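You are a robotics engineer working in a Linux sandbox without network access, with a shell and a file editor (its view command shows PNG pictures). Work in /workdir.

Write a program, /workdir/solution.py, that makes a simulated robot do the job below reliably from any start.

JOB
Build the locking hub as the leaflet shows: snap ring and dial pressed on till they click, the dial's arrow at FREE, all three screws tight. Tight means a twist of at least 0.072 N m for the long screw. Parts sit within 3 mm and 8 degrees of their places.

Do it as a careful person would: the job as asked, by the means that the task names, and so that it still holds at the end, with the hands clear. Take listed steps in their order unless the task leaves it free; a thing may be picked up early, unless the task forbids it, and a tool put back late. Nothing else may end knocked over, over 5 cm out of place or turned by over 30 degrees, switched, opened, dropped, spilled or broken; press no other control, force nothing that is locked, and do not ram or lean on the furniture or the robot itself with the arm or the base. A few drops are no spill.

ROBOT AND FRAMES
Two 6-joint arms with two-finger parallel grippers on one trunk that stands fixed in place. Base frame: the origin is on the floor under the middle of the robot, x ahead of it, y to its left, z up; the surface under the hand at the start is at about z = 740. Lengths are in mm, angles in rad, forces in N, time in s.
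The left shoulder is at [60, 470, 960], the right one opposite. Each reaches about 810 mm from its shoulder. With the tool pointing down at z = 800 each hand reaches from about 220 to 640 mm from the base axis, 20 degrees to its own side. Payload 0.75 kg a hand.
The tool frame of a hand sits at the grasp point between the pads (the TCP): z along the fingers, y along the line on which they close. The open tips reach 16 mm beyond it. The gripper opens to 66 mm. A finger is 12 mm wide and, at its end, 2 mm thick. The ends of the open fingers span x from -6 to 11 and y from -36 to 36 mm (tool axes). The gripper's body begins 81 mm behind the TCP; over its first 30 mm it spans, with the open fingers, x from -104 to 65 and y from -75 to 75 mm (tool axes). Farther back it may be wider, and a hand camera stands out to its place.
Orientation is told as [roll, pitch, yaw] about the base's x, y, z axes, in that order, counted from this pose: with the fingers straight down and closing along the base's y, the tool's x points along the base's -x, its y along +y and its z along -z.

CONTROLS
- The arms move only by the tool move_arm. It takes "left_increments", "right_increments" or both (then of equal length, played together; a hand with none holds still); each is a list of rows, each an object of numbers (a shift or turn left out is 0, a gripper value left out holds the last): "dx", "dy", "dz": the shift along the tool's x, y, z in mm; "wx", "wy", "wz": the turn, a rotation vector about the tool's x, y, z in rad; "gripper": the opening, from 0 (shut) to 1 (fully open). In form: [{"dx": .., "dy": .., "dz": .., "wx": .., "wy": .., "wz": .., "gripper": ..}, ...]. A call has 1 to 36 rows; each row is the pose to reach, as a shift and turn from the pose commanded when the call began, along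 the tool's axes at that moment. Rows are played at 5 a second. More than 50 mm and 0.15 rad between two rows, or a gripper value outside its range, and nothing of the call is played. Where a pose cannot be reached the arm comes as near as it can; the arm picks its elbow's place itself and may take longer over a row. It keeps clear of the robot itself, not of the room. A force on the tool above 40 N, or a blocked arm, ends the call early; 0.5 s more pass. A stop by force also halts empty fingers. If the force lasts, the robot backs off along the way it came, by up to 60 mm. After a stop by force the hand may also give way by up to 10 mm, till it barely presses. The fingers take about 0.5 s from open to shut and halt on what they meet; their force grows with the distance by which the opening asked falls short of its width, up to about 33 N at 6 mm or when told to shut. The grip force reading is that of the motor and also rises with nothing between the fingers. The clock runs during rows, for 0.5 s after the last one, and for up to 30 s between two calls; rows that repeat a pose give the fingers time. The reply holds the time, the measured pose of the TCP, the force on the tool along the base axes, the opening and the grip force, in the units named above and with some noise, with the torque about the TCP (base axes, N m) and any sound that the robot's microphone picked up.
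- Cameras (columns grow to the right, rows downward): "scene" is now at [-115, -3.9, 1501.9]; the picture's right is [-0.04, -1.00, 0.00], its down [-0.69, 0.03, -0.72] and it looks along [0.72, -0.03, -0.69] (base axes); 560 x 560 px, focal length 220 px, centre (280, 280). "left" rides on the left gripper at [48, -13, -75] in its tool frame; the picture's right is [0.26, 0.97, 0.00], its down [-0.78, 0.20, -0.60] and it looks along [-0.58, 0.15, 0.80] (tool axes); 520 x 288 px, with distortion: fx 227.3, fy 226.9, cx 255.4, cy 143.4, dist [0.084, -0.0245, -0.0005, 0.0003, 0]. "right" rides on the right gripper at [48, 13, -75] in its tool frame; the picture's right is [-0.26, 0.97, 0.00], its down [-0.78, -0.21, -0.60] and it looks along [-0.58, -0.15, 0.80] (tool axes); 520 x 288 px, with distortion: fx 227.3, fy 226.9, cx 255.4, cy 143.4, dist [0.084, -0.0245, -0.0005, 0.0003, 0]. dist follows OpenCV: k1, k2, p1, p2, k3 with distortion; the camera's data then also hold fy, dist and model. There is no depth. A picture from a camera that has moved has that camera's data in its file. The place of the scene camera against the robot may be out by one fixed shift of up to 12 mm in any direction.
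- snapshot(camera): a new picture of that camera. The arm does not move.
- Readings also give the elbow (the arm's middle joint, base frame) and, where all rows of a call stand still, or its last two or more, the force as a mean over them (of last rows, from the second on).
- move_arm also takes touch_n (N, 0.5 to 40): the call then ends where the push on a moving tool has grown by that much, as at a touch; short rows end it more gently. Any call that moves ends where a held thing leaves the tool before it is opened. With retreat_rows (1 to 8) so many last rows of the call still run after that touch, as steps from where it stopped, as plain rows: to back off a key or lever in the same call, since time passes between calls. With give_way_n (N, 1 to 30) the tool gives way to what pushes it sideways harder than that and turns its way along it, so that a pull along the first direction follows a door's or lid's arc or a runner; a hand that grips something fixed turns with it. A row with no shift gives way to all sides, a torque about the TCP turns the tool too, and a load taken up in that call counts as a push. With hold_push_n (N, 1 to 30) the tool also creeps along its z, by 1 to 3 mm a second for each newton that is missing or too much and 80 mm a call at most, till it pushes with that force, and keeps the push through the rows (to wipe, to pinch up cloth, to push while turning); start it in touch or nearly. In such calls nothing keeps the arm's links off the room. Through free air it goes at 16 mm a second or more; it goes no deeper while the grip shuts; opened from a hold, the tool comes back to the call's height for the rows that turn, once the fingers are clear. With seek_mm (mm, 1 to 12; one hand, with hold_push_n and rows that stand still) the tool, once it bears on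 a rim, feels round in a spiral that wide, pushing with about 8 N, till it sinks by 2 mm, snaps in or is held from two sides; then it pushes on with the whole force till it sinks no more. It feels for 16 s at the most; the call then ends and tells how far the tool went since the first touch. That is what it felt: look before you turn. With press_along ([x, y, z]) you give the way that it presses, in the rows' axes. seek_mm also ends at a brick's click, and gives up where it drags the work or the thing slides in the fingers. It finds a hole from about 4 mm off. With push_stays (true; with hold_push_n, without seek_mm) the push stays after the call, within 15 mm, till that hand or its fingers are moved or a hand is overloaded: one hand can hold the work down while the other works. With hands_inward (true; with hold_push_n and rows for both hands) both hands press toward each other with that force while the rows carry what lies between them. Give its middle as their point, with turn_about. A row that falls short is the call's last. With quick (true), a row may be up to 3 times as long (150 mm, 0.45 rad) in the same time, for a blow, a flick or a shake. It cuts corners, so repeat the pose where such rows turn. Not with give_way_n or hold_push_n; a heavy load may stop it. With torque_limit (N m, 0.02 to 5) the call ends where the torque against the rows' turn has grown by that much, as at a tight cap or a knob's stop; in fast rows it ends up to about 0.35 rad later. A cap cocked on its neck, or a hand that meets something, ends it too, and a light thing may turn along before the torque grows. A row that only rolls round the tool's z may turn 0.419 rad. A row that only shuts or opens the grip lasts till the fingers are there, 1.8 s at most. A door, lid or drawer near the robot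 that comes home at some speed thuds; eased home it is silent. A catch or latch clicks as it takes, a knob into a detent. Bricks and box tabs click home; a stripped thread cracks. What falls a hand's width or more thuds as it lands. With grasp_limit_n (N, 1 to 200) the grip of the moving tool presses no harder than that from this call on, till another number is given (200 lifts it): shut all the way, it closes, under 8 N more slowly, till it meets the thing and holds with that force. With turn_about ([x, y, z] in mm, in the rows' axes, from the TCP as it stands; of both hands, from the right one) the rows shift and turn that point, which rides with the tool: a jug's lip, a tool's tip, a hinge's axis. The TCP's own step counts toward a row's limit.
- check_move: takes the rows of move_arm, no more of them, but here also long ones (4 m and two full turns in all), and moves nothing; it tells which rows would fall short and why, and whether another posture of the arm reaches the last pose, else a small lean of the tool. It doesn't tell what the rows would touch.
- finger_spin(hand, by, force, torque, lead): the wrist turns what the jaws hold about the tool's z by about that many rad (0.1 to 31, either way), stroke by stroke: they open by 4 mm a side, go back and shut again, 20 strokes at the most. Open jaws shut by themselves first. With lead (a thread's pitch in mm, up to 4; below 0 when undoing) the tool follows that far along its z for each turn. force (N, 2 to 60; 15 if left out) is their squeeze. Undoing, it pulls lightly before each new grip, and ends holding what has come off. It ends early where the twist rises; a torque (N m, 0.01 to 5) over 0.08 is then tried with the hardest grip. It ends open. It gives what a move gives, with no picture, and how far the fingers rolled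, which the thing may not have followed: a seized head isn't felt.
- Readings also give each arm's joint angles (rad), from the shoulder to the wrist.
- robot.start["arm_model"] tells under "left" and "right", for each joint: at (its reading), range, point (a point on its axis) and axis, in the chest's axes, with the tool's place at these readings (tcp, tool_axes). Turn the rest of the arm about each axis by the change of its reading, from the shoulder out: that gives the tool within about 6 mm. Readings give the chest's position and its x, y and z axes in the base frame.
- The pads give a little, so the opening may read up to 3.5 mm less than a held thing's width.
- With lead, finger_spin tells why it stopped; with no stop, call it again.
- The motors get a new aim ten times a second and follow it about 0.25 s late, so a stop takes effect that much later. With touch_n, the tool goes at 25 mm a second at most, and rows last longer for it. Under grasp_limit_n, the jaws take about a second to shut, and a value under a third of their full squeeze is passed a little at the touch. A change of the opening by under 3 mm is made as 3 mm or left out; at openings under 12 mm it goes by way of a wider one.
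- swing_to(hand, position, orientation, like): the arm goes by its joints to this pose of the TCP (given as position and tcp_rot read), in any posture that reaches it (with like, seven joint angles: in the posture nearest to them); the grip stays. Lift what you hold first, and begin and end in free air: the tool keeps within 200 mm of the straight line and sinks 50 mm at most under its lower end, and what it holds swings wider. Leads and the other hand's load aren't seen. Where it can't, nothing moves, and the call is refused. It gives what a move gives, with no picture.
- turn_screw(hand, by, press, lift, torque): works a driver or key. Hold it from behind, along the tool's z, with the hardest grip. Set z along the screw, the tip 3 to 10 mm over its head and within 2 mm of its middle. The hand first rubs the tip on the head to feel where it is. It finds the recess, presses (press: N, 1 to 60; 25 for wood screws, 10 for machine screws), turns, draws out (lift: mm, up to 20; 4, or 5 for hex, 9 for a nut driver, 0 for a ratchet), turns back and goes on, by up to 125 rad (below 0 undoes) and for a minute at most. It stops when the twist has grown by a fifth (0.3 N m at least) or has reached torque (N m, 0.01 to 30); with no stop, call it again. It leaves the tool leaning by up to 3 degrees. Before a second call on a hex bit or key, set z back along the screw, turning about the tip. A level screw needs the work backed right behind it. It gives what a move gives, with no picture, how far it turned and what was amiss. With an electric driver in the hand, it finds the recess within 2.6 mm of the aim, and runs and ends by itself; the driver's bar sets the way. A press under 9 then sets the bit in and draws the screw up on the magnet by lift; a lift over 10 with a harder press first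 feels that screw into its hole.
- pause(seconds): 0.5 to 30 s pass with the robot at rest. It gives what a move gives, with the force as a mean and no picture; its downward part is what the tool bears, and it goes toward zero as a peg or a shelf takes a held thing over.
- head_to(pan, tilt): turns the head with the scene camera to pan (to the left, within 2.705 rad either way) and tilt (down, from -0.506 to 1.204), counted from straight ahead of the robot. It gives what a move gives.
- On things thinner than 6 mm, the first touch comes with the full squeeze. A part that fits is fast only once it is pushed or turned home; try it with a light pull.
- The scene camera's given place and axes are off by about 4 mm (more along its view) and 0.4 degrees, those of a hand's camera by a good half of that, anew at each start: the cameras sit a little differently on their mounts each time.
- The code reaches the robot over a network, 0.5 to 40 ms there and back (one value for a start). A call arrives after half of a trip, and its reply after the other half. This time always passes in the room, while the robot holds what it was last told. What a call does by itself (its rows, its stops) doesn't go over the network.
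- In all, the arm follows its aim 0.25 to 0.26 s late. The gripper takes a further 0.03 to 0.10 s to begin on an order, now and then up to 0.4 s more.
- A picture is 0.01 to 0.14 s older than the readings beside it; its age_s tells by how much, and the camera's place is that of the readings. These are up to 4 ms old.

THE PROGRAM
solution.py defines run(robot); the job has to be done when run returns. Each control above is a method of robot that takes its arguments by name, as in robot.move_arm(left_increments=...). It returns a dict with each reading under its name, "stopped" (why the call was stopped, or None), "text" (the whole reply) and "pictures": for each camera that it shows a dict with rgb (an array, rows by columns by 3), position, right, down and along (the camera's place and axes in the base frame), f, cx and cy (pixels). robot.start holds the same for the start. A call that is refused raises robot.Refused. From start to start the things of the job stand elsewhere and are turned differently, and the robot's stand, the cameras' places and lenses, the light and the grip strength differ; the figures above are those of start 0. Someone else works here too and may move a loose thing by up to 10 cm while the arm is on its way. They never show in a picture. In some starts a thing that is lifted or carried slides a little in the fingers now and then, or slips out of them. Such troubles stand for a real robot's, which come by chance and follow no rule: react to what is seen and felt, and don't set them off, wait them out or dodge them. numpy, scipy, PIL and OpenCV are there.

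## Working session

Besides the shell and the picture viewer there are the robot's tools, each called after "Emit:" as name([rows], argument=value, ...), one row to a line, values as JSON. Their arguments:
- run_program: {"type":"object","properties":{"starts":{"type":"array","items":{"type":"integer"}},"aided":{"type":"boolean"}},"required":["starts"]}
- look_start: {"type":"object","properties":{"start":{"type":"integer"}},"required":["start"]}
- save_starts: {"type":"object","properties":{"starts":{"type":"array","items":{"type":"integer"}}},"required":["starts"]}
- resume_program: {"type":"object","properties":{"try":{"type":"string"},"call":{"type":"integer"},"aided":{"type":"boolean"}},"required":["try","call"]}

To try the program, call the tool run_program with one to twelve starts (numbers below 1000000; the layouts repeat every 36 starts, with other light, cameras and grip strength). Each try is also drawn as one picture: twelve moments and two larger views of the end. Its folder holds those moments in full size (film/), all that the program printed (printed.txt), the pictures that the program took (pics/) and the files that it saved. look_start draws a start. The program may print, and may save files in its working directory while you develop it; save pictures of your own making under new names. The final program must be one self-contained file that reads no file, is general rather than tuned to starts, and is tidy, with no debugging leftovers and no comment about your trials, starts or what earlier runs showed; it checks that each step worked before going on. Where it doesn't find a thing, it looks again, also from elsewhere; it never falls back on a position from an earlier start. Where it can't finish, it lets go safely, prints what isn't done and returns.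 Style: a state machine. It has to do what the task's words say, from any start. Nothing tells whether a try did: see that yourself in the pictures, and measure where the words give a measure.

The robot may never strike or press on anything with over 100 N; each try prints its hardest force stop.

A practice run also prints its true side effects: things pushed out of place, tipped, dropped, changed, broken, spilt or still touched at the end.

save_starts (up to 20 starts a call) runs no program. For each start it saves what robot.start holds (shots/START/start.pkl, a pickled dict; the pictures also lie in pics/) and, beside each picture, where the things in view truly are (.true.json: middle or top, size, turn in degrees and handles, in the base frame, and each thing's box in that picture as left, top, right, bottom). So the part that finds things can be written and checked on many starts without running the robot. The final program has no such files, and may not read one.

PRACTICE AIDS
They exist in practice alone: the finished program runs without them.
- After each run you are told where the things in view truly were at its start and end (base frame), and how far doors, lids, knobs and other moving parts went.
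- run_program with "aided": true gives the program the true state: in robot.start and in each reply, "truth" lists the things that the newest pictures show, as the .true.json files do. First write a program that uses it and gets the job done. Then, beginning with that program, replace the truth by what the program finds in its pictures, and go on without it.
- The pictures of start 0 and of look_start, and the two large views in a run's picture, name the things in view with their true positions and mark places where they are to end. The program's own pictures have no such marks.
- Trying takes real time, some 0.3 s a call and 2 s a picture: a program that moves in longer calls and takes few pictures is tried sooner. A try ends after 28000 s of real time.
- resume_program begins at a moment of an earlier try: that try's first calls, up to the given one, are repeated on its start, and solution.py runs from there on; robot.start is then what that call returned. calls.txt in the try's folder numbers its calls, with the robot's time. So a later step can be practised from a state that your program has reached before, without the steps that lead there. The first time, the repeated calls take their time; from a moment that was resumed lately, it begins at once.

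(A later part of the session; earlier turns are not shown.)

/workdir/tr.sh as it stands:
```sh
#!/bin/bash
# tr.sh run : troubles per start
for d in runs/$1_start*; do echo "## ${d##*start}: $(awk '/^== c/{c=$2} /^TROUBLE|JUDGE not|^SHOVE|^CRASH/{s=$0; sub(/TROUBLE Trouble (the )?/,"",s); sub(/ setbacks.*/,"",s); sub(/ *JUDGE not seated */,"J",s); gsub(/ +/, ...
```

Emit:
run_program(starts=[42,108,109,110,111,112,113,115,117,118,125,127], aided=true)

```text
start 42: the program ran to its end; ended at 514 s after 351 calls; force stops 0; side effects: none; picture: runs/060_start42/film.png
truly, at the start (base frame, mm): dowel pin middle [571.0, 341.0, 753.0], turned 38.0 degrees; dowel pin middle [428.0, 141.0, 753.0], turned 19.0 degrees; bronze thrust washer middle [412.0, 257.0, 766.0], turned -77.0 degrees; drive gear middle [389.0, 34.0, 750.0], turned -22.0 degrees; return spring middle [470.0, 33.0, 758.0], turned 87.0 degrees; hub body middle [467.0, -82.0, 757.0], turned -79.0 degrees; clutch ring middle [405.0, -249.0, 747.0], turned 48.0 degrees; nylon cam middle [513.0, -414.0, 753.0], turned -52.0 degrees; hub cover middle [609.0, -81.0, 750.0], turned -101.0 degrees; snap ring middle [423.0, 187.0, 767.0], turned -77.0 degrees; long screw middle [614.0, 274.0, 784.0], turned -101.0 degrees; long screw middle [606.0, 235.0, 784.0], turned -101.0 degrees; long screw middle [598.0, 196.0, 784.0], turned -101.0 degrees; hub dial middle [589.0, -192.0, 752.0], turned -97.0 degrees; gear board middle [448.0, 255.0, 753.0], turned -77.0 degrees; long screw holder middle [606.0, 235.0, 766.0], turned -101.0 degrees
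truly, at the end (base frame, mm): bronze thrust washer middle [412.0, 257.0, 766.0], turned -77.0 degrees; drive gear middle [389.0, 34.0, 750.0], turned -22.0 degrees; return spring middle [470.0, 33.0, 758.0], turned 87.0 degrees; hub body middle [467.0, -82.0, 757.0], turned -79.0 degrees; clutch ring middle [405.0, -249.0, 747.0], turned 48.0 degrees; nylon cam middle [513.0, -414.0, 753.0], turned -52.0 degrees; hub cover middle [609.0, -81.0, 750.0], turned -101.0 degrees; snap ring middle [423.0, 187.0, 767.0], turned -77.0 degrees; long screw middle [606.0, 235.0, 784.0], turned -101.0 degrees; long screw middle [598.0, 196.0, 784.0], turned -101.0 degrees; hub dial middle [589.0, -192.0, 752.0], turned -97.0 degrees; long screw holder middle [606.0, 235.0, 766.0], turned -101.0 degrees; gear board middle [448.0, 255.0, 753.0], turned -77.0 degrees; hub leaflet middle [868.0, -56.0, 873.0], turned -86.0 degrees; stubby screwdriver middle [599.0, -281.0, 794.0], turned -32.0 degrees; screwdriver holder middle [596.0, -278.0, 760.0], turned -50.0 degrees
fitted 2 troubles 1

start 108: the program ran to its end; ended at 914 s after 738 calls; force stops 2, the hardest at 42 N; side effects: none; picture: runs/060_start108/film.png
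truly, at the start (base frame, mm): dowel pin middle [466.0, 19.0, 753.0], turned -149.0 degrees; dowel pin middle [429.0, 261.0, 765.0], turned 70.0 degrees; bronze thrust washer middle [386.0, 173.0, 766.0], turned -90.0 degrees; drive gear middle [331.0, 19.0, 750.0], turned -38.0 degrees; return spring middle [363.0, 305.0, 753.0], turned -169.0 degrees; hub body middle [412.0, -253.0, 757.0], turned -100.0 degrees; clutch ring middle [359.0, -393.0, 747.0], turned 104.0 degrees; nylon cam middle [481.0, -543.0, 753.0], turned -22.0 degrees; hub cover middle [598.0, -135.0, 750.0], turned -37.0 degrees; snap ring middle [381.0, 103.0, 767.0], turned -90.0 degrees; long screw middle [627.0, 186.0, 784.0], turned -76.0 degrees; long screw middle [637.0, 147.0, 784.0], turned -76.0 degrees; long screw middle [647.0, 109.0, 784.0], turned -76.0 degrees; hub dial middle [506.0, -432.0, 752.0], turned -170.0 degrees; gear board middle [421.0, 163.0, 753.0], turned -90.0 degrees; long screw holder middle [637.0, 147.0, 766.0], turned -76.0 degrees
truly, at the end (base frame, mm): hub body middle [495.0, -65.0, 787.0], turned -89.0 degrees; nylon cam middle [496.0, -66.0, 818.0], turned 52.0 degrees; hub cover middle [496.0, -66.0, 814.0], turned -89.0 degrees; long screw middle [647.0, 109.0, 784.0], turned -76.0 degrees; hub dial middle [506.0, -432.0, 752.0], turned -170.0 degrees; gear board middle [421.0, 163.0, 753.0], turned -90.0 degrees; long screw holder middle [637.0, 147.0, 766.0], turned -76.0 degrees; stubby screwdriver middle [605.0, -363.0, 794.0], turned -63.0 degrees; screwdriver holder middle [602.0, -360.0, 760.0], turned -56.0 degrees; hub leaflet middle [848.0, -37.0, 873.0], turned -89.0 degrees
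fitted 10 troubles 0

start 109: the program ran to its end; ended at 1047 s after 851 calls; force stops 0; side effects: none; picture: runs/060_start109/film.png
truly, at the start (base frame, mm): dowel pin middle [433.0, 255.0, 744.0], turned -178.0 degrees; dowel pin middle [436.0, 504.0, 753.0], turned 111.0 degrees; bronze thrust washer middle [320.0, 378.0, 766.0], turned -89.0 degrees; drive gear middle [278.0, 482.0, 756.0], turned 124.0 degrees; return spring middle [487.0, 460.0, 753.0], turned 73.0 degrees; hub body middle [346.0, 5.0, 757.0], turned -169.0 degrees; clutch ring middle [303.0, -130.0, 747.0], turned 70.0 degrees; nylon cam middle [373.0, -269.0, 753.0], turned 86.0 degrees; hub cover middle [500.0, -16.0, 750.0], turned 90.0 degrees; snap ring middle [316.0, 308.0, 767.0], turned -89.0 degrees; long screw middle [542.0, 254.0, 784.0], turned -94.0 degrees; hub dial middle [577.0, -116.0, 752.0], turned 77.0 degrees; gear board middle [355.0, 368.0, 753.0], turned -89.0 degrees; long screw holder middle [538.0, 214.0, 766.0], turned -94.0 degrees
truly, at the end (base frame, mm): hub body middle [445.0, 136.0, 787.0], turned -91.0 degrees; nylon cam middle [444.0, 136.0, 818.0], turned -148.0 degrees; hub cover middle [444.0, 137.0, 814.0], turned -92.0 degrees; long screw middle [542.0, 254.0, 784.0], turned -94.0 degrees; long screw middle [538.0, 214.0, 784.0], turned -94.0 degrees; long screw middle [535.0, 174.0, 784.0], turned -94.0 degrees; hub dial middle [577.0, -116.0, 752.0], turned 77.0 degrees; long screw holder middle [538.0, 214.0, 766.0], turned -94.0 degrees; hub leaflet middle [717.0, 162.0, 873.0], turned -96.0 degrees; gear board middle [355.0, 368.0, 753.0], turned -89.0 degrees
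fitted 10 troubles 2

start 110: the program ran to its end; ended at 1168 s after 903 calls; force stops 2, the hardest at 43 N; side effects: none; picture: runs/060_start110/film.png
truly, at the start (base frame, mm): dowel pin middle [393.0, 91.0, 761.0], turned 17.0 degrees; dowel pin middle [602.0, 339.0, 753.0], turned 128.0 degrees; bronze thrust washer middle [304.0, 326.0, 766.0], turned -90.0 degrees; drive gear middle [332.0, 462.0, 750.0], turned 33.0 degrees; return spring middle [310.0, 24.0, 753.0], turned -15.0 degrees; hub body middle [314.0, 142.0, 757.0], turned 170.0 degrees; clutch ring middle [381.0, -191.0, 747.0], turned -105.0 degrees; nylon cam middle [369.0, -295.0, 753.0], turned -64.0 degrees; hub cover middle [560.0, 71.0, 750.0], turned 133.0 degrees; snap ring middle [299.0, 256.0, 767.0], turned -90.0 degrees; hub dial middle [487.0, -211.0, 752.0], turned -167.0 degrees; gear board middle [339.0, 316.0, 753.0], turned -90.0 degrees; long screw holder middle [522.0, 233.0, 766.0], turned -89.0 degrees; stubby screwdriver middle [515.0, -96.0, 794.0], turned -66.0 degrees; screwdriver holder middle [512.0, -93.0, 760.0], turned -59.0 degrees
truly, at the end (base frame, mm): hub body middle [445.0, 85.0, 787.0], turned -90.0 degrees; nylon cam middle [445.0, 85.0, 818.0], turned 2.0 degrees; hub cover middle [445.0, 86.0, 814.0], turned -90.0 degrees; long screw middle [521.0, 273.0, 784.0], turned -89.0 degrees; long screw middle [522.0, 233.0, 784.0], turned -89.0 degrees; long screw middle [522.0, 193.0, 784.0], turned -89.0 degrees; hub dial middle [487.0, -211.0, 752.0], turned -167.0 degrees; stubby screwdriver middle [515.0, -96.0, 794.0], turned -66.0 degrees; long screw holder middle [522.0, 233.0, 766.0], turned -89.0 degrees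; screwdriver holder middle [512.0, -93.0, 760.0], turned -59.0 degrees; gear board middle [339.0, 316.0, 753.0], turned -90.0 degrees; hub leaflet middle [764.0, 33.0, 873.0], turned -88.0 degrees
fitted 10 troubles 4

start 111: the program ran to its end; ended at 982 s after 816 calls; force stops 1, the hardest at 45 N; side effects: none; picture: runs/060_start111/film.png
truly, at the start (base frame, mm): dowel pin middle [574.0, 271.0, 753.0], turned 44.0 degrees; bronze thrust washer middle [405.0, 168.0, 766.0], turned -84.0 degrees; drive gear middle [452.0, 366.0, 750.0], turned -138.0 degrees; return spring middle [330.0, -8.0, 753.0], turned 2.0 degrees; hub body middle [341.0, -113.0, 757.0], turned 13.0 degrees; clutch ring middle [423.0, -403.0, 747.0], turned -84.0 degrees; nylon cam middle [466.0, -228.0, 753.0], turned -14.0 degrees; hub cover middle [589.0, -146.0, 750.0], turned -107.0 degrees; snap ring middle [407.0, 98.0, 767.0], turned -84.0 degrees; long screw middle [632.0, 231.0, 784.0], turned -84.0 degrees; long screw middle [637.0, 191.0, 784.0], turned -84.0 degrees; long screw middle [641.0, 152.0, 784.0], turned -84.0 degrees; hub dial middle [651.0, -344.0, 752.0], turned 173.0 degrees; gear board middle [441.0, 162.0, 753.0], turned -84.0 degrees; stubby screwdriver middle [598.0, -251.0, 794.0], turned -99.0 degrees; screwdriver holder middle [597.0, -246.0, 760.0], turned -93.0 degrees
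truly, at the end (base frame, mm): hub body middle [496.0, -14.0, 787.0], turned -90.0 degrees; nylon cam middle [495.0, -14.0, 818.0], turned 83.0 degrees; hub cover middle [496.0, -13.0, 814.0], turned -89.0 degrees; long screw middle [632.0, 231.0, 784.0], turned -84.0 degrees; long screw middle [637.0, 191.0, 784.0], turned -84.0 degrees; long screw middle [641.0, 152.0, 784.0], turned -84.0 degrees; hub dial middle [651.0, -344.0, 752.0], turned 173.0 degrees; gear board middle [441.0, 162.0, 753.0], turned -84.0 degrees; stubby screwdriver middle [598.0, -251.0, 794.0], turned -99.0 degrees; long screw holder middle [637.0, 191.0, 766.0], turned -84.0 degrees; screwdriver holder middle [597.0, -246.0, 760.0], turned -93.0 degrees; hub leaflet middle [812.0, -56.0, 873.0], turned -85.0 degrees
fitted 10 troubles 0

start 112: the program ran to its end; ended at 1260 s after 990 calls; force stops 1, the hardest at 42 N; side effects: none; picture: runs/060_start112/film.png
truly, at the start (base frame, mm): dowel pin middle [522.0, 220.0, 753.0], turned -13.0 degrees; bronze thrust washer middle [407.0, 183.0, 766.0], turned -90.0 degrees; drive gear middle [316.0, 332.0, 750.0], turned 74.0 degrees; return spring middle [387.0, -7.0, 753.0], turned -116.0 degrees; hub body middle [608.0, -170.0, 757.0], turned 66.0 degrees; clutch ring middle [358.0, -200.0, 747.0], turned 105.0 degrees; nylon cam middle [443.0, -437.0, 753.0], turned 44.0 degrees; hub cover middle [623.0, 7.0, 750.0], turned -13.0 degrees; snap ring middle [401.0, 113.0, 767.0], turned -90.0 degrees; long screw middle [608.0, 235.0, 784.0], turned -86.0 degrees; long screw middle [611.0, 195.0, 784.0], turned -86.0 degrees; long screw middle [614.0, 155.0, 784.0], turned -86.0 degrees; hub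 dial middle [480.0, -160.0, 752.0], turned 131.0 degrees; gear board middle [442.0, 173.0, 753.0], turned -90.0 degrees; stubby screwdriver middle [556.0, -339.0, 794.0], turned -59.0 degrees; long screw holder middle [611.0, 195.0, 766.0], turned -86.0 degrees
truly, at the end (base frame, mm): hub body middle [495.0, -14.0, 787.0], turned -91.0 degrees; nylon cam middle [495.0, -13.0, 818.0], turned -152.0 degrees; hub cover middle [495.0, -13.0, 814.0], turned -92.0 degrees; hub dial middle [480.0, -160.0, 752.0], turned 131.0 degrees; gear board middle [442.0, 173.0, 753.0], turned -90.0 degrees; long screw holder middle [611.0, 194.0, 766.0], turned -85.0 degrees; stubby screwdriver middle [556.0, -339.0, 794.0], turned -59.0 degrees; screwdriver holder middle [552.0, -336.0, 760.0], turned -53.0 degrees; hub leaflet middle [828.0, -96.0, 873.0], turned -91.0 degrees
fitted 10 troubles 2

start 113: the program ran to its end; ended at 1210 s after 994 calls; force stops 1, the hardest at 40 N; side effects: none; picture: runs/060_start113/film.png
truly, at the start (base frame, mm): dowel pin middle [387.0, 155.0, 765.0], turned 27.0 degrees; dowel pin middle [299.0, 250.0, 744.0], turned 54.0 degrees; bronze thrust washer middle [389.0, 285.0, 766.0], turned -126.0 degrees; drive gear middle [387.0, -8.0, 750.0], turned 160.0 degrees; return spring middle [338.0, 67.0, 753.0], turned 167.0 degrees; hub body middle [404.0, -150.0, 757.0], turned 47.0 degrees; clutch ring middle [441.0, -341.0, 747.0], turned 169.0 degrees; nylon cam middle [471.0, -481.0, 753.0], turned -26.0 degrees; hub cover middle [621.0, -44.0, 750.0], turned -118.0 degrees; snap ring middle [344.0, 231.0, 767.0], turned -126.0 degrees; long screw middle [634.0, 207.0, 784.0], turned -97.0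 degrees; long screw middle [629.0, 167.0, 784.0], turned -97.0 degrees; long screw middle [624.0, 127.0, 784.0], turned -97.0 degrees; hub dial middle [525.0, -211.0, 752.0], turned -157.0 degrees; stubby screwdriver middle [616.0, -228.0, 794.0], turned -111.0 degrees; screwdriver holder middle [616.0, -224.0, 760.0], turned -104.0 degrees
truly, at the end (base frame, mm): hub body middle [496.0, -14.0, 787.0], turned -90.0 degrees; nylon cam middle [496.0, -14.0, 818.0], turned 41.0 degrees; hub cover middle [496.0, -14.0, 820.0], turned -98.0 degrees; long screw middle [634.0, 207.0, 784.0], turned -97.0 degrees; hub dial middle [525.0, -211.0, 752.0], turned -157.0 degrees; gear board middle [412.0, 256.0, 753.0], turned -125.0 degrees; stubby screwdriver middle [616.0, -228.0, 794.0], turned -111.0 degrees; screwdriver holder middle [616.0, -224.0, 760.0], turned -104.0 degrees; long screw holder middle [629.0, 167.0, 766.0], turned -97.0 degrees; hub leaflet middle [829.0, -13.0, 873.0], turned -84.0 degrees
out of time
fitted 9 troubles 3

start 115: the program ran to its end; ended at 924 s after 744 calls; force stops 2, the hardest at 42 N; side effects: none; picture: runs/060_start115/film.png
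truly, at the start (base frame, mm): dowel pin middle [319.0, 434.0, 753.0], turned 81.0 degrees; bronze thrust washer middle [419.0, 347.0, 766.0], turned -90.0 degrees; drive gear middle [392.0, 88.0, 750.0], turned -166.0 degrees; return spring middle [407.0, 167.0, 753.0], turned 106.0 degrees; hub body middle [366.0, 3.0, 757.0], turned 5.0 degrees; clutch ring middle [403.0, -115.0, 747.0], turned 7.0 degrees; nylon cam middle [458.0, -269.0, 753.0], turned 125.0 degrees; hub cover middle [553.0, -2.0, 750.0], turned 40.0 degrees; snap ring middle [415.0, 276.0, 767.0], turned -90.0 degrees; long screw middle [618.0, 342.0, 784.0], turned -108.0 degrees; long screw middle [605.0, 304.0, 784.0], turned -108.0 degrees; long screw middle [593.0, 266.0, 784.0], turned -108.0 degrees; hub dial middle [542.0, -125.0, 752.0], turned -115.0 degrees; gear board middle [454.0, 337.0, 753.0], turned -90.0 degrees; stubby screwdriver middle [647.0, -157.0, 794.0], turned -78.0 degrees; long screw holder middle [605.0, 304.0, 766.0], turned -108.0 degrees
truly, at the end (base frame, mm): hub body middle [495.0, 135.0, 787.0], turned -89.0 degrees; nylon cam middle [494.0, 135.0, 818.0], turned -139.0 degrees; hub cover middle [495.0, 135.0, 814.0], turned -88.0 degrees; long screw middle [618.0, 342.0, 784.0], turned -108.0 degrees; long screw middle [605.0, 304.0, 784.0], turned -108.0 degrees; long screw middle [593.0, 266.0, 784.0], turned -108.0 degrees; hub dial middle [542.0, -125.0, 752.0], turned -115.0 degrees; long screw holder middle [605.0, 304.0, 766.0], turned -108.0 degrees; gear board middle [454.0, 337.0, 753.0], turned -90.0 degrees; stubby screwdriver middle [647.0, -157.0, 794.0], turned -78.0 degrees; hub leaflet middle [805.0, 267.0, 873.0], turned -79.0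 degrees; screwdriver holder middle [644.0, -154.0, 760.0], turned -72.0 degrees
fitted 10 troubles 0

start 117: the program ran to its end; ended at 1163 s after 933 calls; force stops 1, the hardest at 40 N; side effects: none; picture: runs/060_start117/film.png
truly, at the start (base frame, mm): dowel pin middle [529.0, 403.0, 753.0], turned 177.0 degrees; dowel pin middle [682.0, 215.0, 753.0], turned 69.0 degrees; bronze thrust washer middle [436.0, 285.0, 766.0], turned -92.0 degrees; drive gear middle [412.0, 28.0, 750.0], turned -52.0 degrees; return spring middle [472.0, 133.0, 753.0], turned 32.0 degrees; hub body middle [451.0, -184.0, 757.0], turned -75.0 degrees; clutch ring middle [405.0, -306.0, 747.0], turned 58.0 degrees; nylon cam middle [590.0, -383.0, 753.0], turned 74.0 degrees; hub cover middle [661.0, -126.0, 750.0], turned 86.0 degrees; snap ring middle [429.0, 216.0, 767.0], turned -92.0 degrees; long screw middle [597.0, 320.0, 784.0], turned -85.0 degrees; long screw middle [601.0, 280.0, 784.0], turned -85.0 degrees; long screw middle [604.0, 240.0, 784.0], turned -85.0 degrees; hub dial middle [519.0, -293.0, 752.0], turned -135.0 degrees; gear board middle [470.0, 274.0, 753.0], turned -92.0 degrees; stubby screwdriver middle [639.0, -283.0, 794.0], turned -83.0 degrees
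truly, at the end (base frame, mm): hub body middle [546.0, 35.0, 787.0], turned -90.0 degrees; nylon cam middle [545.0, 33.0, 818.0], turned 148.0 degrees; hub cover middle [545.0, 33.0, 820.0], turned -100.0 degrees; long screw middle [597.0, 320.0, 784.0], turned -85.0 degrees; long screw middle [601.0, 280.0, 784.0], turned -85.0 degrees; long screw middle [604.0, 240.0, 784.0], turned -85.0 degrees; hub dial middle [519.0, -293.0, 752.0], turned -135.0 degrees; gear board middle [470.0, 274.0, 753.0], turned -92.0 degrees; long screw holder middle [601.0, 280.0, 766.0], turned -85.0 degrees; stubby screwdriver middle [639.0, -283.0, 794.0], turned -83.0 degrees; screwdriver holder middle [637.0, -279.0, 760.0], turned -77.0 degrees; hub leaflet middle [876.0, -2.0, 873.0], turned -95.0 degrees
out of time
fitted 9 troubles 1

start 118: the program ran to its end; ended at 1259 s after 976 calls; force stops 0; side effects: none; picture: runs/060_start118/film.png
truly, at the start (base frame, mm): dowel pin middle [452.0, 330.0, 765.0], turned -114.0 degrees; bronze thrust washer middle [351.0, 308.0, 766.0], turned -89.0 degrees; drive gear middle [472.0, 261.0, 758.0], turned 168.0 degrees; return spring middle [415.0, 413.0, 761.0], turned 180.0 degrees; hub body middle [379.0, 2.0, 757.0], turned -21.0 degrees; clutch ring middle [350.0, -187.0, 747.0], turned -99.0 degrees; nylon cam middle [372.0, -356.0, 753.0], turned -25.0 degrees; hub cover middle [603.0, 8.0, 750.0], turned -79.0 degrees; snap ring middle [348.0, 238.0, 767.0], turned -89.0 degrees; long screw middle [617.0, 225.0, 784.0], turned -72.0 degrees; hub dial middle [538.0, -198.0, 752.0], turned -103.0 degrees; gear board middle [387.0, 299.0, 753.0], turned -89.0 degrees; long screw holder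 middle [617.0, 225.0, 766.0], turned -72.0 degrees; stubby screwdriver middle [555.0, -277.0, 794.0], turned -97.0 degrees; screwdriver holder middle [554.0, -273.0, 760.0], turned -90.0 degrees
truly, at the end (base frame, mm): hub body middle [496.0, 85.0, 787.0], turned -90.0 degrees; nylon cam middle [496.0, 85.0, 818.0], turned 151.0 degrees; hub cover middle [495.0, 86.0, 824.0], turned -78.0 degrees; long screw middle [629.0, 187.0, 784.0], turned -72.0 degrees; hub dial middle [538.0, -198.0, 752.0], turned -103.0 degrees; long screw holder middle [617.0, 225.0, 766.0], turned -72.0 degrees; gear board middle [386.0, 299.0, 753.0], turned -89.0 degrees; hub leaflet middle [797.0, 5.0, 873.0], turned -94.0 degrees; stubby screwdriver middle [555.0, -277.0, 794.0], turned -97.0 degrees; screwdriver holder middle [554.0, -273.0, 760.0], turned -90.0 degrees
out of time
fitted 9 troubles 5

start 125: the program ran to its end; ended at 962 s after 741 calls; force stops 1, the hardest at 41 N; side effects: none; picture: runs/060_start125/film.png
truly, at the start (base frame, mm): dowel pin middle [325.0, -72.0, 753.0], turned 62.0 degrees; bronze thrust washer middle [365.0, 186.0, 766.0], turned -87.0 degrees; drive gear middle [375.0, 29.0, 750.0], turned -59.0 degrees; return spring middle [322.0, -128.0, 753.0], turned -138.0 degrees; hub body middle [446.0, -332.0, 757.0], turned 140.0 degrees; clutch ring middle [267.0, -260.0, 747.0], turned -75.0 degrees; nylon cam middle [331.0, -523.0, 753.0], turned 68.0 degrees; hub cover middle [572.0, -41.0, 750.0], turned -45.0 degrees; snap ring middle [364.0, 116.0, 767.0], turned -87.0 degrees; long screw middle [595.0, 174.0, 784.0], turned -85.0 degrees; long screw middle [598.0, 134.0, 784.0], turned -85.0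 degrees; hub dial middle [491.0, -189.0, 752.0], turned 104.0 degrees; gear board middle [401.0, 178.0, 753.0], turned -87.0 degrees; long screw holder middle [598.0, 134.0, 766.0], turned -85.0 degrees; stubby screwdriver middle [581.0, -252.0, 794.0], turned -64.0 degrees
truly, at the end (base frame, mm): hub body middle [446.0, -64.0, 787.0], turned -90.0 degrees; nylon cam middle [447.0, -63.0, 818.0], turned 69.0 degrees; hub cover middle [446.0, -63.0, 814.0], turned -92.0 degrees; long screw middle [595.0, 174.0, 784.0], turned -85.0 degrees; long screw middle [598.0, 134.0, 784.0], turned -85.0 degrees; long screw middle [601.0, 95.0, 784.0], turned -85.0 degrees; hub dial middle [491.0, -189.0, 752.0], turned 104.0 degrees; gear board middle [401.0, 178.0, 753.0], turned -87.0 degrees; stubby screwdriver middle [581.0, -252.0, 794.0], turned -64.0 degrees; screwdriver holder middle [578.0, -250.0, 760.0], turned -58.0 degrees; long screw holder middle [598.0, 134.0, 766.0], turned -85.0 degrees; hub leaflet middle [783.0, -68.0, 873.0], turned -92.0 degrees
fitted 10 troubles 0

start 127: the program ran to its end; ended at 1145 s after 950 calls; force stops 0; side effects: none; picture: runs/060_start127/film.png
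truly, at the start (base frame, mm): dowel pin middle [534.0, 39.0, 753.0], turned 4.0 degrees; dowel pin middle [311.0, 83.0, 753.0], turned 131.0 degrees; bronze thrust washer middle [362.0, 229.0, 766.0], turned -91.0 degrees; drive gear middle [359.0, -102.0, 750.0], turned -149.0 degrees; return spring middle [433.0, 364.0, 753.0], turned 98.0 degrees; hub body middle [484.0, -193.0, 757.0], turned -174.0 degrees; clutch ring middle [291.0, -272.0, 747.0], turned -56.0 degrees; nylon cam middle [346.0, -493.0, 753.0], turned -17.0 degrees; hub cover middle [313.0, -5.0, 750.0], turned 90.0 degrees; snap ring middle [355.0, 159.0, 767.0], turned -91.0 degrees; long screw middle [542.0, 199.0, 784.0], turned -85.0 degrees; long screw middle [545.0, 159.0, 784.0], turned -85.0 degrees; long screw middle [549.0, 119.0, 784.0], turned -85.0 degrees; hub dial middle [466.0, -343.0, 752.0], turned -55.0 degrees; gear board middle [397.0, 218.0, 753.0], turned -91.0 degrees; long screw holder middle [545.0, 159.0, 766.0], turned -85.0 degrees
truly, at the end (base frame, mm): hub body middle [445.0, -14.0, 787.0], turned -90.0 degrees; clutch ring middle [446.0, -14.0, 803.0], turned 90.0 degrees; nylon cam middle [447.0, -13.0, 818.0], turned 53.0 degrees; hub cover middle [447.0, -13.0, 820.0], turned -63.0 degrees; long screw middle [549.0, 119.0, 784.0], turned -85.0 degrees; hub dial middle [466.0, -343.0, 752.0], turned -55.0 degrees; gear board middle [397.0, 218.0, 753.0], turned -91.0 degrees; long screw holder middle [545.0, 159.0, 766.0], turned -85.0 degrees; stubby screwdriver middle [580.0, -331.0, 794.0], turned -63.0 degrees; hub leaflet middle [758.0, -113.0, 873.0], turned -84.0 degrees; screwdriver holder middle [576.0, -328.0, 760.0], turned -56.0 degrees
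out of time
fitted 9 troubles 2
```

```bash
cd /workdir; ./tr.sh 060 | sed 's/J\[[^]]*\];//g' | cut -c1-420; for s in 108 109 110 111 112 113 115 117 118 125 127; do echo "#### $s"; awk '/MISTURN/{f=1} f' runs/060_start$s/dbg.txt | grep 'MISTURN\|ALIGN\|JUDGE\|TROUBLE\|== c' | cut -c1-130; done
```

```text
## 108: <c0>   <c1>   <c4>  <c9>  END t 914 real 2007 fitted 10 tight 0 troubles 0
## 109: <c0>   <c1>   <c4>  <c7> two views of the clutch ring do not agree in close_in; clutch ring is not where it was in close_in; <c9>  END t 1047 real 2190 fitted 10 tight 0 troubles 2
## 110: <c0>   <c1> no hand can take the dowel pin in shove; no hand can take the dowel pin in shove; dowel pin is not where it was in close_in; no hand can take the dowel pin in shove;   <c3>  <c4>  <c9>   END t 1168 real 2387 fitted 10 tight 0 troubles 4
## 111: <c0>   <c1>   <c4>  <c9>       END t 982 real 2345 fitted 10 tight 0 troubles 0
## 112: <c0>   <c1>   <c4>  <c8> two views of the nylon cam do not agree in close_in; nylon cam is not where it was in close_in; <c9> SHOVE hub cover left worth 0.48 [625.88 5.1 740.08] [631.44 ;      END t 1260 real 2624 fitted 10 tight 0 troubles 2
## 113: <c0>   <c1>   <c4>  <c7> two views of the clutch ring do not agree in close_in; clutch ring is not where it was in close_in; <c9> fingers missed the hub cover in pick;      END t 1210 real 2788 fitted 9 tight 0 troubles 3
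## 115: <c0>   <c1>   <c4>  <c9>  END t 924 real 2028 fitted 10 tight 0 troubles 0
## 117: <c0>   <c1>   <c4>  <c9> fingers missed the hub cover in pick;      END t 1163 real 2764 fitted 9 tight 0 troubles 1
## 118: <c0>   <c1>   <c3> drive gear is not where it was in close_in; <c4>  <c9> two views of the hub cover do not agree in close_in; two views of the hub cover do not agree in close_in; fingers missed the hub cover in pick; hub cover does not go in in insert; END t 1259 real 2702 fitted 9 tight 0 troubles 5
## 125: <c0>   <c1>   <c4>  END t 962 real 2285 fitted 10 tight 0 troubles 0
## 127: <c0>   <c1>   <c4>  <c7> two views of the clutch ring do not agree in close_in; clutch ring is not where it was in close_in; <c9>        END t 1145 real 2778 fitted 9 tight 0 troubles 2
## 42: <c0> fingers do not get hold of the screw in run_down; END t 514 real 1309 fitted 2 tight 1 troubles 1
#### 108
MISTURN -5
  JUDGE not seated [ 0.3 -0.6  6.8  0.3  0.1 -5. ]
ALIGN error -5.0 hole [37.5  0.  20. ] heading 20 lean 0.40 miss [ 2.02 -0.12 -7.89]
== c10 call 738 t 914 real 2007
#### 109
MISTURN 7
  JUDGE not seated [ 0.6  0.9  6.3 -0.8  0.1  6.3]
ALIGN error 6.3 hole [-24.1  -28.73  20.  ] heading -140 lean 0.40 miss [-1.7  -2.9  -6.58]
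== c10 call 851 t 1047 real 2190
#### 110
MISTURN 8
  JUDGE not seated [ 0.9 -0.7  7.2  0.2  0.5  8.2]
ALIGN error 8.2 hole [37.5  0.  20. ] heading 10 lean 0.40 miss [ 0.34 -1.46 -9.46]
  JUDGE not seated [ 2.1 -2.8  5.   4.1  3.6 -3.2]
== c10 call 903 t 1168 real 2387
#### 111
MISTURN -8
  JUDGE not seated [  1.5   0.5   6.7   0.5  -0.1 -10.1]
ALIGN error -10.1 hole [-24.1  -28.73  20.  ] heading 60 lean 0.40 miss [ 0.07  0.41 -2.19]
  JUDGE not seated [ 0.8  0.2  7.   0.2 -0.1 -8.5]
ALIGN error -8.5 hole [-24.1  -28.73  20.  ] heading 60 lean 0.40 miss [ 0.27  0.94 -2.94]
  JUDGE not seated [ 0.9  0.2  6.9  0.2  0.3 -7.3]
ALIGN error -7.3 hole [-24.1  -28.73  20.  ] heading 60 lean 0.50 miss [-1.46  0.48 -5.69]
  JUDGE not seated [ 0.8  0.   7.  -0.3  0.5 -6.4]
ALIGN error -6.4 hole [-24.1  -28.73  20.  ] heading 70 lean 0.40 miss [ 0.38  0.75 -3.66]
  JUDGE not seated [ 0.9  0.1  7.  -0.   0.4 -5.4]
ALIGN error -5.4 hole [-24.1  -28.73  20.  ] heading 60 lean 0.40 miss [-0.88  0.17 -6.14]
  JUDGE not seated [ 1.   0.1  7.   0.   2.5 -4.5]
ALIGN error -4.5 hole [-24.1  -28.73  20.  ] heading 50 lean 0.40 miss [-0.51  0.71 -4.09]
== c10 call 816 t 982 real 2345
#### 112
MISTURN 14
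  JUDGE not seated [-0.2 -0.5  7.  -0.1 -0.5  1.6]
ALIGN error 1.6 hole [-24.1  -28.73  20.  ] heading 20 lean 0.40 miss [-0.09  1.66 -3.07]
  JUDGE not seated [ 0.4 -0.   6.8  0.3 -0.3 -1.9]
ALIGN error -1.9 hole [-24.1   28.73  20.  ] heading 60 lean 0.40 miss [ 0.94  2.25 -3.21]
  JUDGE not seated [ 0.4 -0.1  6.9  0.1 -0.3  2.5]
ALIGN error 2.5 hole [-24.1  -28.73  20.  ] heading 60 lean 0.50 miss [ 0.39  1.76 -3.24]
  JUDGE not seated [ 0.3  0.1  6.8  0.1 -0.3  1.6]
ALIGN error 1.6 hole [37.5  0.  20. ] heading 10 lean 0.60 miss [ 1.2   0.73 -5.03]
  JUDGE not seated [-0.4 -0.1  6.8  0.3  0.1  8.8]
ALIGN error 8.8 hole [-24.1   28.73  20.  ] heading 40 lean 0.40 miss [-0.    2.17 -5.22]
== c10 call 990 t 1260 real 2624
#### 113
MISTURN -14
  JUDGE not seated [  0.8   0.4   7.   -0.3   0.4 -13.2]
ALIGN error -13.2 hole [-24.1  -28.73  20.  ] heading 70 lean 0.40 miss [-0.12  0.7  -3.19]
  JUDGE not seated [  0.9   0.5   7.1  -0.5   0.2 -11.8]
ALIGN error -11.8 hole [-24.1  -28.73  20.  ] heading 70 lean 0.40 miss [-0.1   1.23 -3.55]
  JUDGE not seated [  1.    0.7   7.2  -0.6   0.2 -10.1]
ALIGN error -10.1 hole [-24.1  -28.73  20.  ] heading 40 lean 0.40 miss [-0.38  1.05 -5.6 ]
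  JUDGE not seated [ 0.8  0.5  7.1 -0.3  0.3 -8.8]
ALIGN error -8.8 hole [-24.1  -28.73  20.  ] heading 20 lean 0.70 miss [-0.54  1.1  -5.11]
  JUDGE not seated [ 1.   0.4  7.1 -0.1  0.3 -9. ]
ALIGN error -9.0 hole [-24.1  -28.73  20.  ] heading 90 lean 0.40 miss [-0.55  0.   -6.07]
#### 115
MISTURN -6
  JUDGE not seated [-0.2 -0.8  6.3 -0.3  0.4 -6.1]
ALIGN error -6.1 hole [-24.1   28.73  20.  ] heading -60 lean 0.40 miss [ 0.01  0.09 -3.14]
== c10 call 744 t 924 real 2028
#### 117
MISTURN -10
  JUDGE not seated [  1.2  -0.3   7.1   0.3   0.5 -10.2]
ALIGN error -10.2 hole [-24.1   28.73  20.  ] heading -50 lean 0.50 miss [ 1.08 -1.19 -1.26]
  JUDGE not seated [ 0.2 -0.7  7.5  0.4  0.5 -9.8]
ALIGN error -9.8 hole [-24.1   28.73  20.  ] heading -70 lean 0.40 miss [ 1.42 -0.47 -2.25]
  JUDGE not seated [  0.5  -1.1   7.5   0.4   0.8 -10.3]
ALIGN error -10.3 hole [-24.1   28.73  20.  ] heading -70 lean 0.40 miss [ 0.99 -0.79 -2.88]
  JUDGE not seated [ 0.3 -0.4  7.5  0.4  0.5 -9.6]
ALIGN error -9.6 hole [-24.1   28.73  20.  ] heading -50 lean 0.40 miss [-0.17 -0.08 -3.5 ]
  JUDGE not seated [ 0.6 -0.3  7.5  0.2  0.3 -9.2]
ALIGN error -9.2 hole [-24.1   28.73  20.  ] heading -70 lean 0.40 miss [ 1.91 -1.13 -1.66]
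#### 118
MISTURN 10
TROUBLE Trouble the hub cover does not go in in insert setbacks 4.5 t 1177
MISTURN 10
#### 125
MISTURN 6
== c10 call 741 t 962 real 2285
#### 127
MISTURN 22
  JUDGE not seated [ 0.7 -0.   6.5  0.4  0.7  2.1]
ALIGN error 2.1 hole [37.5  0.  20. ] heading 10 lean 0.40 miss [ 1.78  0.21 -2.72]
  JUDGE not seated [-0.  -0.2  6.3 -0.2  1.2  1.3]
ALIGN error 1.3 hole [-24.1  -28.73  20.  ] heading 60 lean 0.40 miss [ 0.57  2.01 -1.53]
  JUDGE not seated [0.6 0.1 6.7 0.3 0.8 1.1]
ALIGN error 1.1 hole [37.5  0.  20. ] heading 20 lean 0.40 miss [ 1.71  1.45 -2.16]
  JUDGE not seated [-0.  -0.1  6.7  0.1  1.1 -4.1]
ALIGN error -4.1 hole [37.5  0.  20. ] heading 20 lean 0.40 miss [ 1.19  1.17 -0.73]
  JUDGE not seated [1.1 0.5 6.9 0.4 0.8 4. ]
ALIGN error 4.0 hole [-24.1  -28.73  20.  ] heading 40 lean 0.40 miss [0.15 0.56 1.47]
  JUDGE not seated [ 0.9  0.4  6.9  0.3  0.6 -1. ]
ALIGN error -1.0 hole [-24.1  -28.73  20.  ] heading 90 lean 0.40 miss [-0.01  1.07  0.33]
  JUDGE not seated [ 0.9 -0.2  6.9  0.2  0.7 -0.7]
ALIGN error -0.7 hole [-24.1  -28.73  20.  ] heading 50 lean 0.40 miss [-0.25  2.4  -2.03]
```

```bash
cd /workdir && for s in 108 109 110 111 113 115 117 112; do echo "#### $s"; awk '/ALIGN/{n++} n>=1 && n<=2' runs/060_start$s/dbg.txt | grep 'ALIGN\|  step\|inspect' | cut -c1-190 | awk '/step/{printf "%s", $0; next} {print ""; print}' | sed 's/    step//g; s/F \[[^]]*\]//g; s/  */ /g; s/hub \[[^]]*\]//' | grep -v '^$'; done
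```

```text
#### 108
ALIGN error -5.0 hole [37.5 0. 20. ] heading 20 lean 0.40 miss [ 2.02 -0.12 -7.89]
 [-0.08 -0.11 0.03] [-0.09 -0.15 0.02] [ 0.64 0.54 -0.08] [ 0.73 0.74 -0.07] [1.38 2.48 0.01] [ 1.69 3.02 -0.08] [ 1.79 3. -0.09] [ 1.88 3.31 -0.1 ] [2.43 4.88 0. ] [ 3. 5.43 -0.41] 
 inspect pics [169, 170] part [0.81 0.73]  off [ 1.7 -0.8 0.8 1.3 0.3 1.5] TRUE 496 -66 z804..824 yaw 1 tilt 0
#### 109
ALIGN error 6.3 hole [-24.1 -28.73 20. ] heading -140 lean 0.40 miss [-1.7 -2.9 -6.58]
 [ 1.65 0.19 -0.91] [ 1.57 -0.16 -0.81] [ 1.28 -2.36 -0.88] [ 0.96 -3.38 -0.87] [-3.22 -5.27 -2.11] [-3.24 -5.23 -2.11] [-3.31 -5.8 -2.1 ] 
 inspect pics [204, 205] part [0.78 0.78]  off [-0.5 0.2 0.5 -1.2 0.1 -2. ] TRUE 444 137 z804..824 yaw -2 tilt 0
#### 110
ALIGN error 8.2 hole [37.5 0. 20. ] heading 10 lean 0.40 miss [ 0.34 -1.46 -9.46]
 [ 0.05 -0.04 -0.01] [ 0.23 -0.01 -0.21] [ 0.74 -1.04 -0.21] [ 0.88 -1.43 -0.21] [ 2.05 -3.14 -0.4 ] [ 2.54 -3.89 -0.4 ] [ 2.68 -4.28 -0.4 ] [ 2.93 -5.35 -0.69] [ 3.09 -5.55 -0.69] [ 3.52 -6.34 -0.59] [ 3.81 -6.58 -0.59] [ 3.89 -6.7 -0.59] [ 4.12 -6.99 -0.59] [ 4.17 -7.74 -0.8 ] 
 inspect pics [214, 215] part [0.95 0.78]  off [ 1. -1.6 5. 4.1 3.6 -3.2] TRUE 447 84 z802..833 yaw -4 tilt 5
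 inspect pics [216, 217] part [0.94 0.83]  off [ 0.3 -0. 0.9 0.2 0.3 -0.2] TRUE 445 86 z804..824 yaw 0 tilt 0
#### 111
ALIGN error -10.1 hole [-24.1 -28.73 20. ] heading 60 lean 0.40 miss [ 0.07 0.41 -2.19]
 [ 2.49 -0.57 -2.84] [ 2.38 -0.5 -2.74] [ 2.37 -0.48 -2.83] [ 2.37 -0.48 -2.83] [ 2.23 -0.49 -2.83] [ 2.22 -0.49 -2.83] [ 2.22 -0.5 -2.83] [ 2.14 -0.43 -2.83] [ 2.12 -0.32 -2.85] [ 2.12 -0.34 -2.85] [ 1.9 -0.34 -3.04] [ 1.91 -0.27 -3.12] [ 1.87 -0.21 -3.13] [ 1.92 -0.23 -3.03] [ 1.71 -0.21 -3.13] 
 inspect pics [163, 164] part [0.8 0.68]  off [ 0.5 0.5 7. 0.2 -0.1 -8.5] TRUE 497 -13 z810..830 yaw -9 tilt 0
ALIGN error -8.5 hole [-24.1 -28.73 20. ] heading 60 lean 0.40 miss [ 0.27 0.94 -2.94]
 [ 1.64 -0.71 -2.52] [ 1.56 -0.64 -2.62] [ 1.56 -0.64 -2.62] [ 1.56 -0.64 -2.62] [ 1.56 -0.62 -2.62] [ 1.56 -0.61 -2.62] [ 1.55 -0.6 -2.62] [ 1.53 -0.6 -2.52] [ 1.5 -0.5 -2.54] [ 1.36 -0.52 -2.63] [ 1.33 -0.57 -2.62] [ 1.43 -0.51 -2.62] [ 1.27 -0.6 -2.43] [ 1.31 -0.6 -2.43] 
 inspect pics [165, 166] part [0.78 0.68]  off [ 0.9 0.2 6.9 0.2 0.3 -7.3] TRUE 497 -13 z810..830 yaw -8 tilt 0
#### 113
ALIGN error -13.2 hole [-24.1 -28.73 20. ] heading 70 lean 0.40 miss [-0.12 0.7 -3.19]
 [ 2.53 -0.94 -2.95] [ 2.45 -0.88 -3.05] [ 2.44 -0.87 -3.04] [ 2.43 -0.87 -3.03] [ 2.42 -0.87 -3.02] [ 2.37 -0.85 -3. ] [ 2.42 -0.77 -2.99] [ 2.35 -0.85 -2.98] [ 2.34 -0.85 -2.97] [ 2.37 -0.78 -2.95] [ 2.17 -0.8 -3.01] [ 2.2 -0.71 -3. ] [ 2.12 -0.78 -2.99] [ 2.12 -0.75 -3.01] [ 1.85 -0.53 -2.82] [ 1.77 -0.58 -2.82] 
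 inspect pics [207, 208] part [0.82 0.74]  off [ 0.6 0.6 7.1 -0.5 0.2 -11.8] TRUE 497 -14 z810..830 yaw -13 tilt 0
ALIGN error -11.8 hole [-24.1 -28.73 20. ] heading 70 lean 0.40 miss [-0.1 1.23 -3.55]
 [ 2.07 -0.39 -2.45] [ 2.12 -0.31 -2.55] [ 2.06 -0.28 -2.72] [ 2.05 -0.28 -2.61] [ 2.05 -0.28 -2.71] [ 2.04 -0.28 -2.7 ] [ 1.98 -0.26 -2.67] [ 2. -0.27 -2.67] [ 1.95 -0.25 -2.55] [ 1.95 -0.24 -2.66] [ 1.86 -0.21 -2.63] [ 1.87 -0.11 -2.61] [ 1.88 -0.11 -2.62] [ 1.56 0.01 -2.8 ] [ 1.51 0.01 -2.77] 
 inspect pics [209, 210] part [0.84 0.76]  off [ 0.9 0.9 7.2 -0.6 0.2 -10.1] TRUE 497 -13 z810..830 yaw -11 tilt 0
#### 115
ALIGN error -6.1 hole [-24.1 28.73 20. ] heading -60 lean 0.40 miss [ 0.01 0.09 -3.14]
 [ 1.5 0.15 -0.46] [ 2.03 0.31 -0.86] [ 0.93 0.38 -0.32] [ 1.2 0.44 -0.42] [ 1.26 0.51 -0.42] [ 1.2 0.5 -0.45] [ 1.24 0.69 -0.45] [ 1.14 0.75 -0.47] [ 1.26 0.96 -0.59] [ 1.27 1.23 -0.57] [ 1.31 1.45 -0.58] [ 1.27 1.59 -0.69] [ 1.41 1.86 -0.68] 
 inspect pics [169, 170] part [0.83 0.67]  off [ 0.3 0.7 0.4 -0.3 0.5 1.8] TRUE 495 135 z804..824 yaw 2 tilt 0
#### 117
ALIGN error -10.2 hole [-24.1 28.73 20. ] heading -50 lean 0.50 miss [ 1.08 -1.19 -1.26]
 [ 1.47 0.76 -0.47] [ 1.54 0.82 -0.59] [ 1.54 0.83 -0.6 ] [ 2.42 2.14 -1.92] [ 2.46 2.21 -1.92] [ 2.48 2.23 -1.94] [ 2.49 2.24 -1.95] [ 2.65 2.33 -2.05] [ 2.89 2.32 -2.17] [ 2.8 2.37 -2.17] [ 2.87 2.45 -2.19] [ 2.78 2.51 -2.1 ] [ 2.79 2.52 -2.11] [ 2.83 2.79 -2.03] [ 2.74 2.84 -2.03] 
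 inspect pics [184, 185] part [0.75 0.7 ]  off [-0.3 -0.7 7.5 0.4 0.5 -9.8] TRUE 546 34 z810..830 yaw -11 tilt 0
ALIGN error -9.8 hole [-24.1 28.73 20. ] heading -70 lean 0.40 miss [ 1.42 -0.47 -2.25]
 [ 0.48 -0.01 -0.23] [ 1.14 0.68 -0.66] [ 1.56 1.04 -0.97] [ 1.8 1.65 -1.39] [ 1.77 1.63 -1.48] [ 1.77 1.63 -1.48] [ 1.82 1.68 -1.49] [ 1.88 1.74 -1.51] [ 2.02 1.78 -1.61] [ 2.07 1.87 -1.62] [ 2.09 1.89 -1.63] [ 2.1 1.88 -1.64] [ 2.02 1.92 -1.65] [ 2.07 2.01 -1.65] 
 inspect pics [186, 187] part [0.74 0.68]  off [ 0.3 -1.5 7.5 0.4 0.8 -10.3] TRUE 546 33 z810..830 yaw -11 tilt 0
#### 112
ALIGN error 1.6 hole [-24.1 -28.73 20. ] heading 20 lean 0.40 miss [-0.09 1.66 -3.07]
 [ 0.44 0.3 -0.18] [ 0.51 0.37 -0.28] [ 0.59 0.43 -0.38] [ 0.65 0.35 -0.38] [ 0.74 0.42 -0.48] [ 0.94 0.33 -0.48] [ 1.43 0.27 -0.77] [ 0.77 0.28 -0.56] [-0.07 -0.24 -0.48] [-0.1 -0.47 -0.47] 
 inspect pics [209, 210] part [0.56 0.51]  off [ 0.5 -0. 6.8 0.3 -0.3 -1.9] TRUE 496 -14 z810..830 yaw 15 tilt 0
ALIGN error -1.9 hole [-24.1 28.73 20. ] heading 60 lean 0.40 miss [ 0.94 2.25 -3.21]
 [ 0.21 0.94 -0.07] [ 0.4 1.21 -0.32] [ 0.49 3.95 -0.69] 
 inspect pics [211, 212] part [0.56 0.51]  off [ 0.4 -0.2 6.9 0.1 -0.3 2.5] TRUE 496 -14 z810..830 yaw 13 tilt 0
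```

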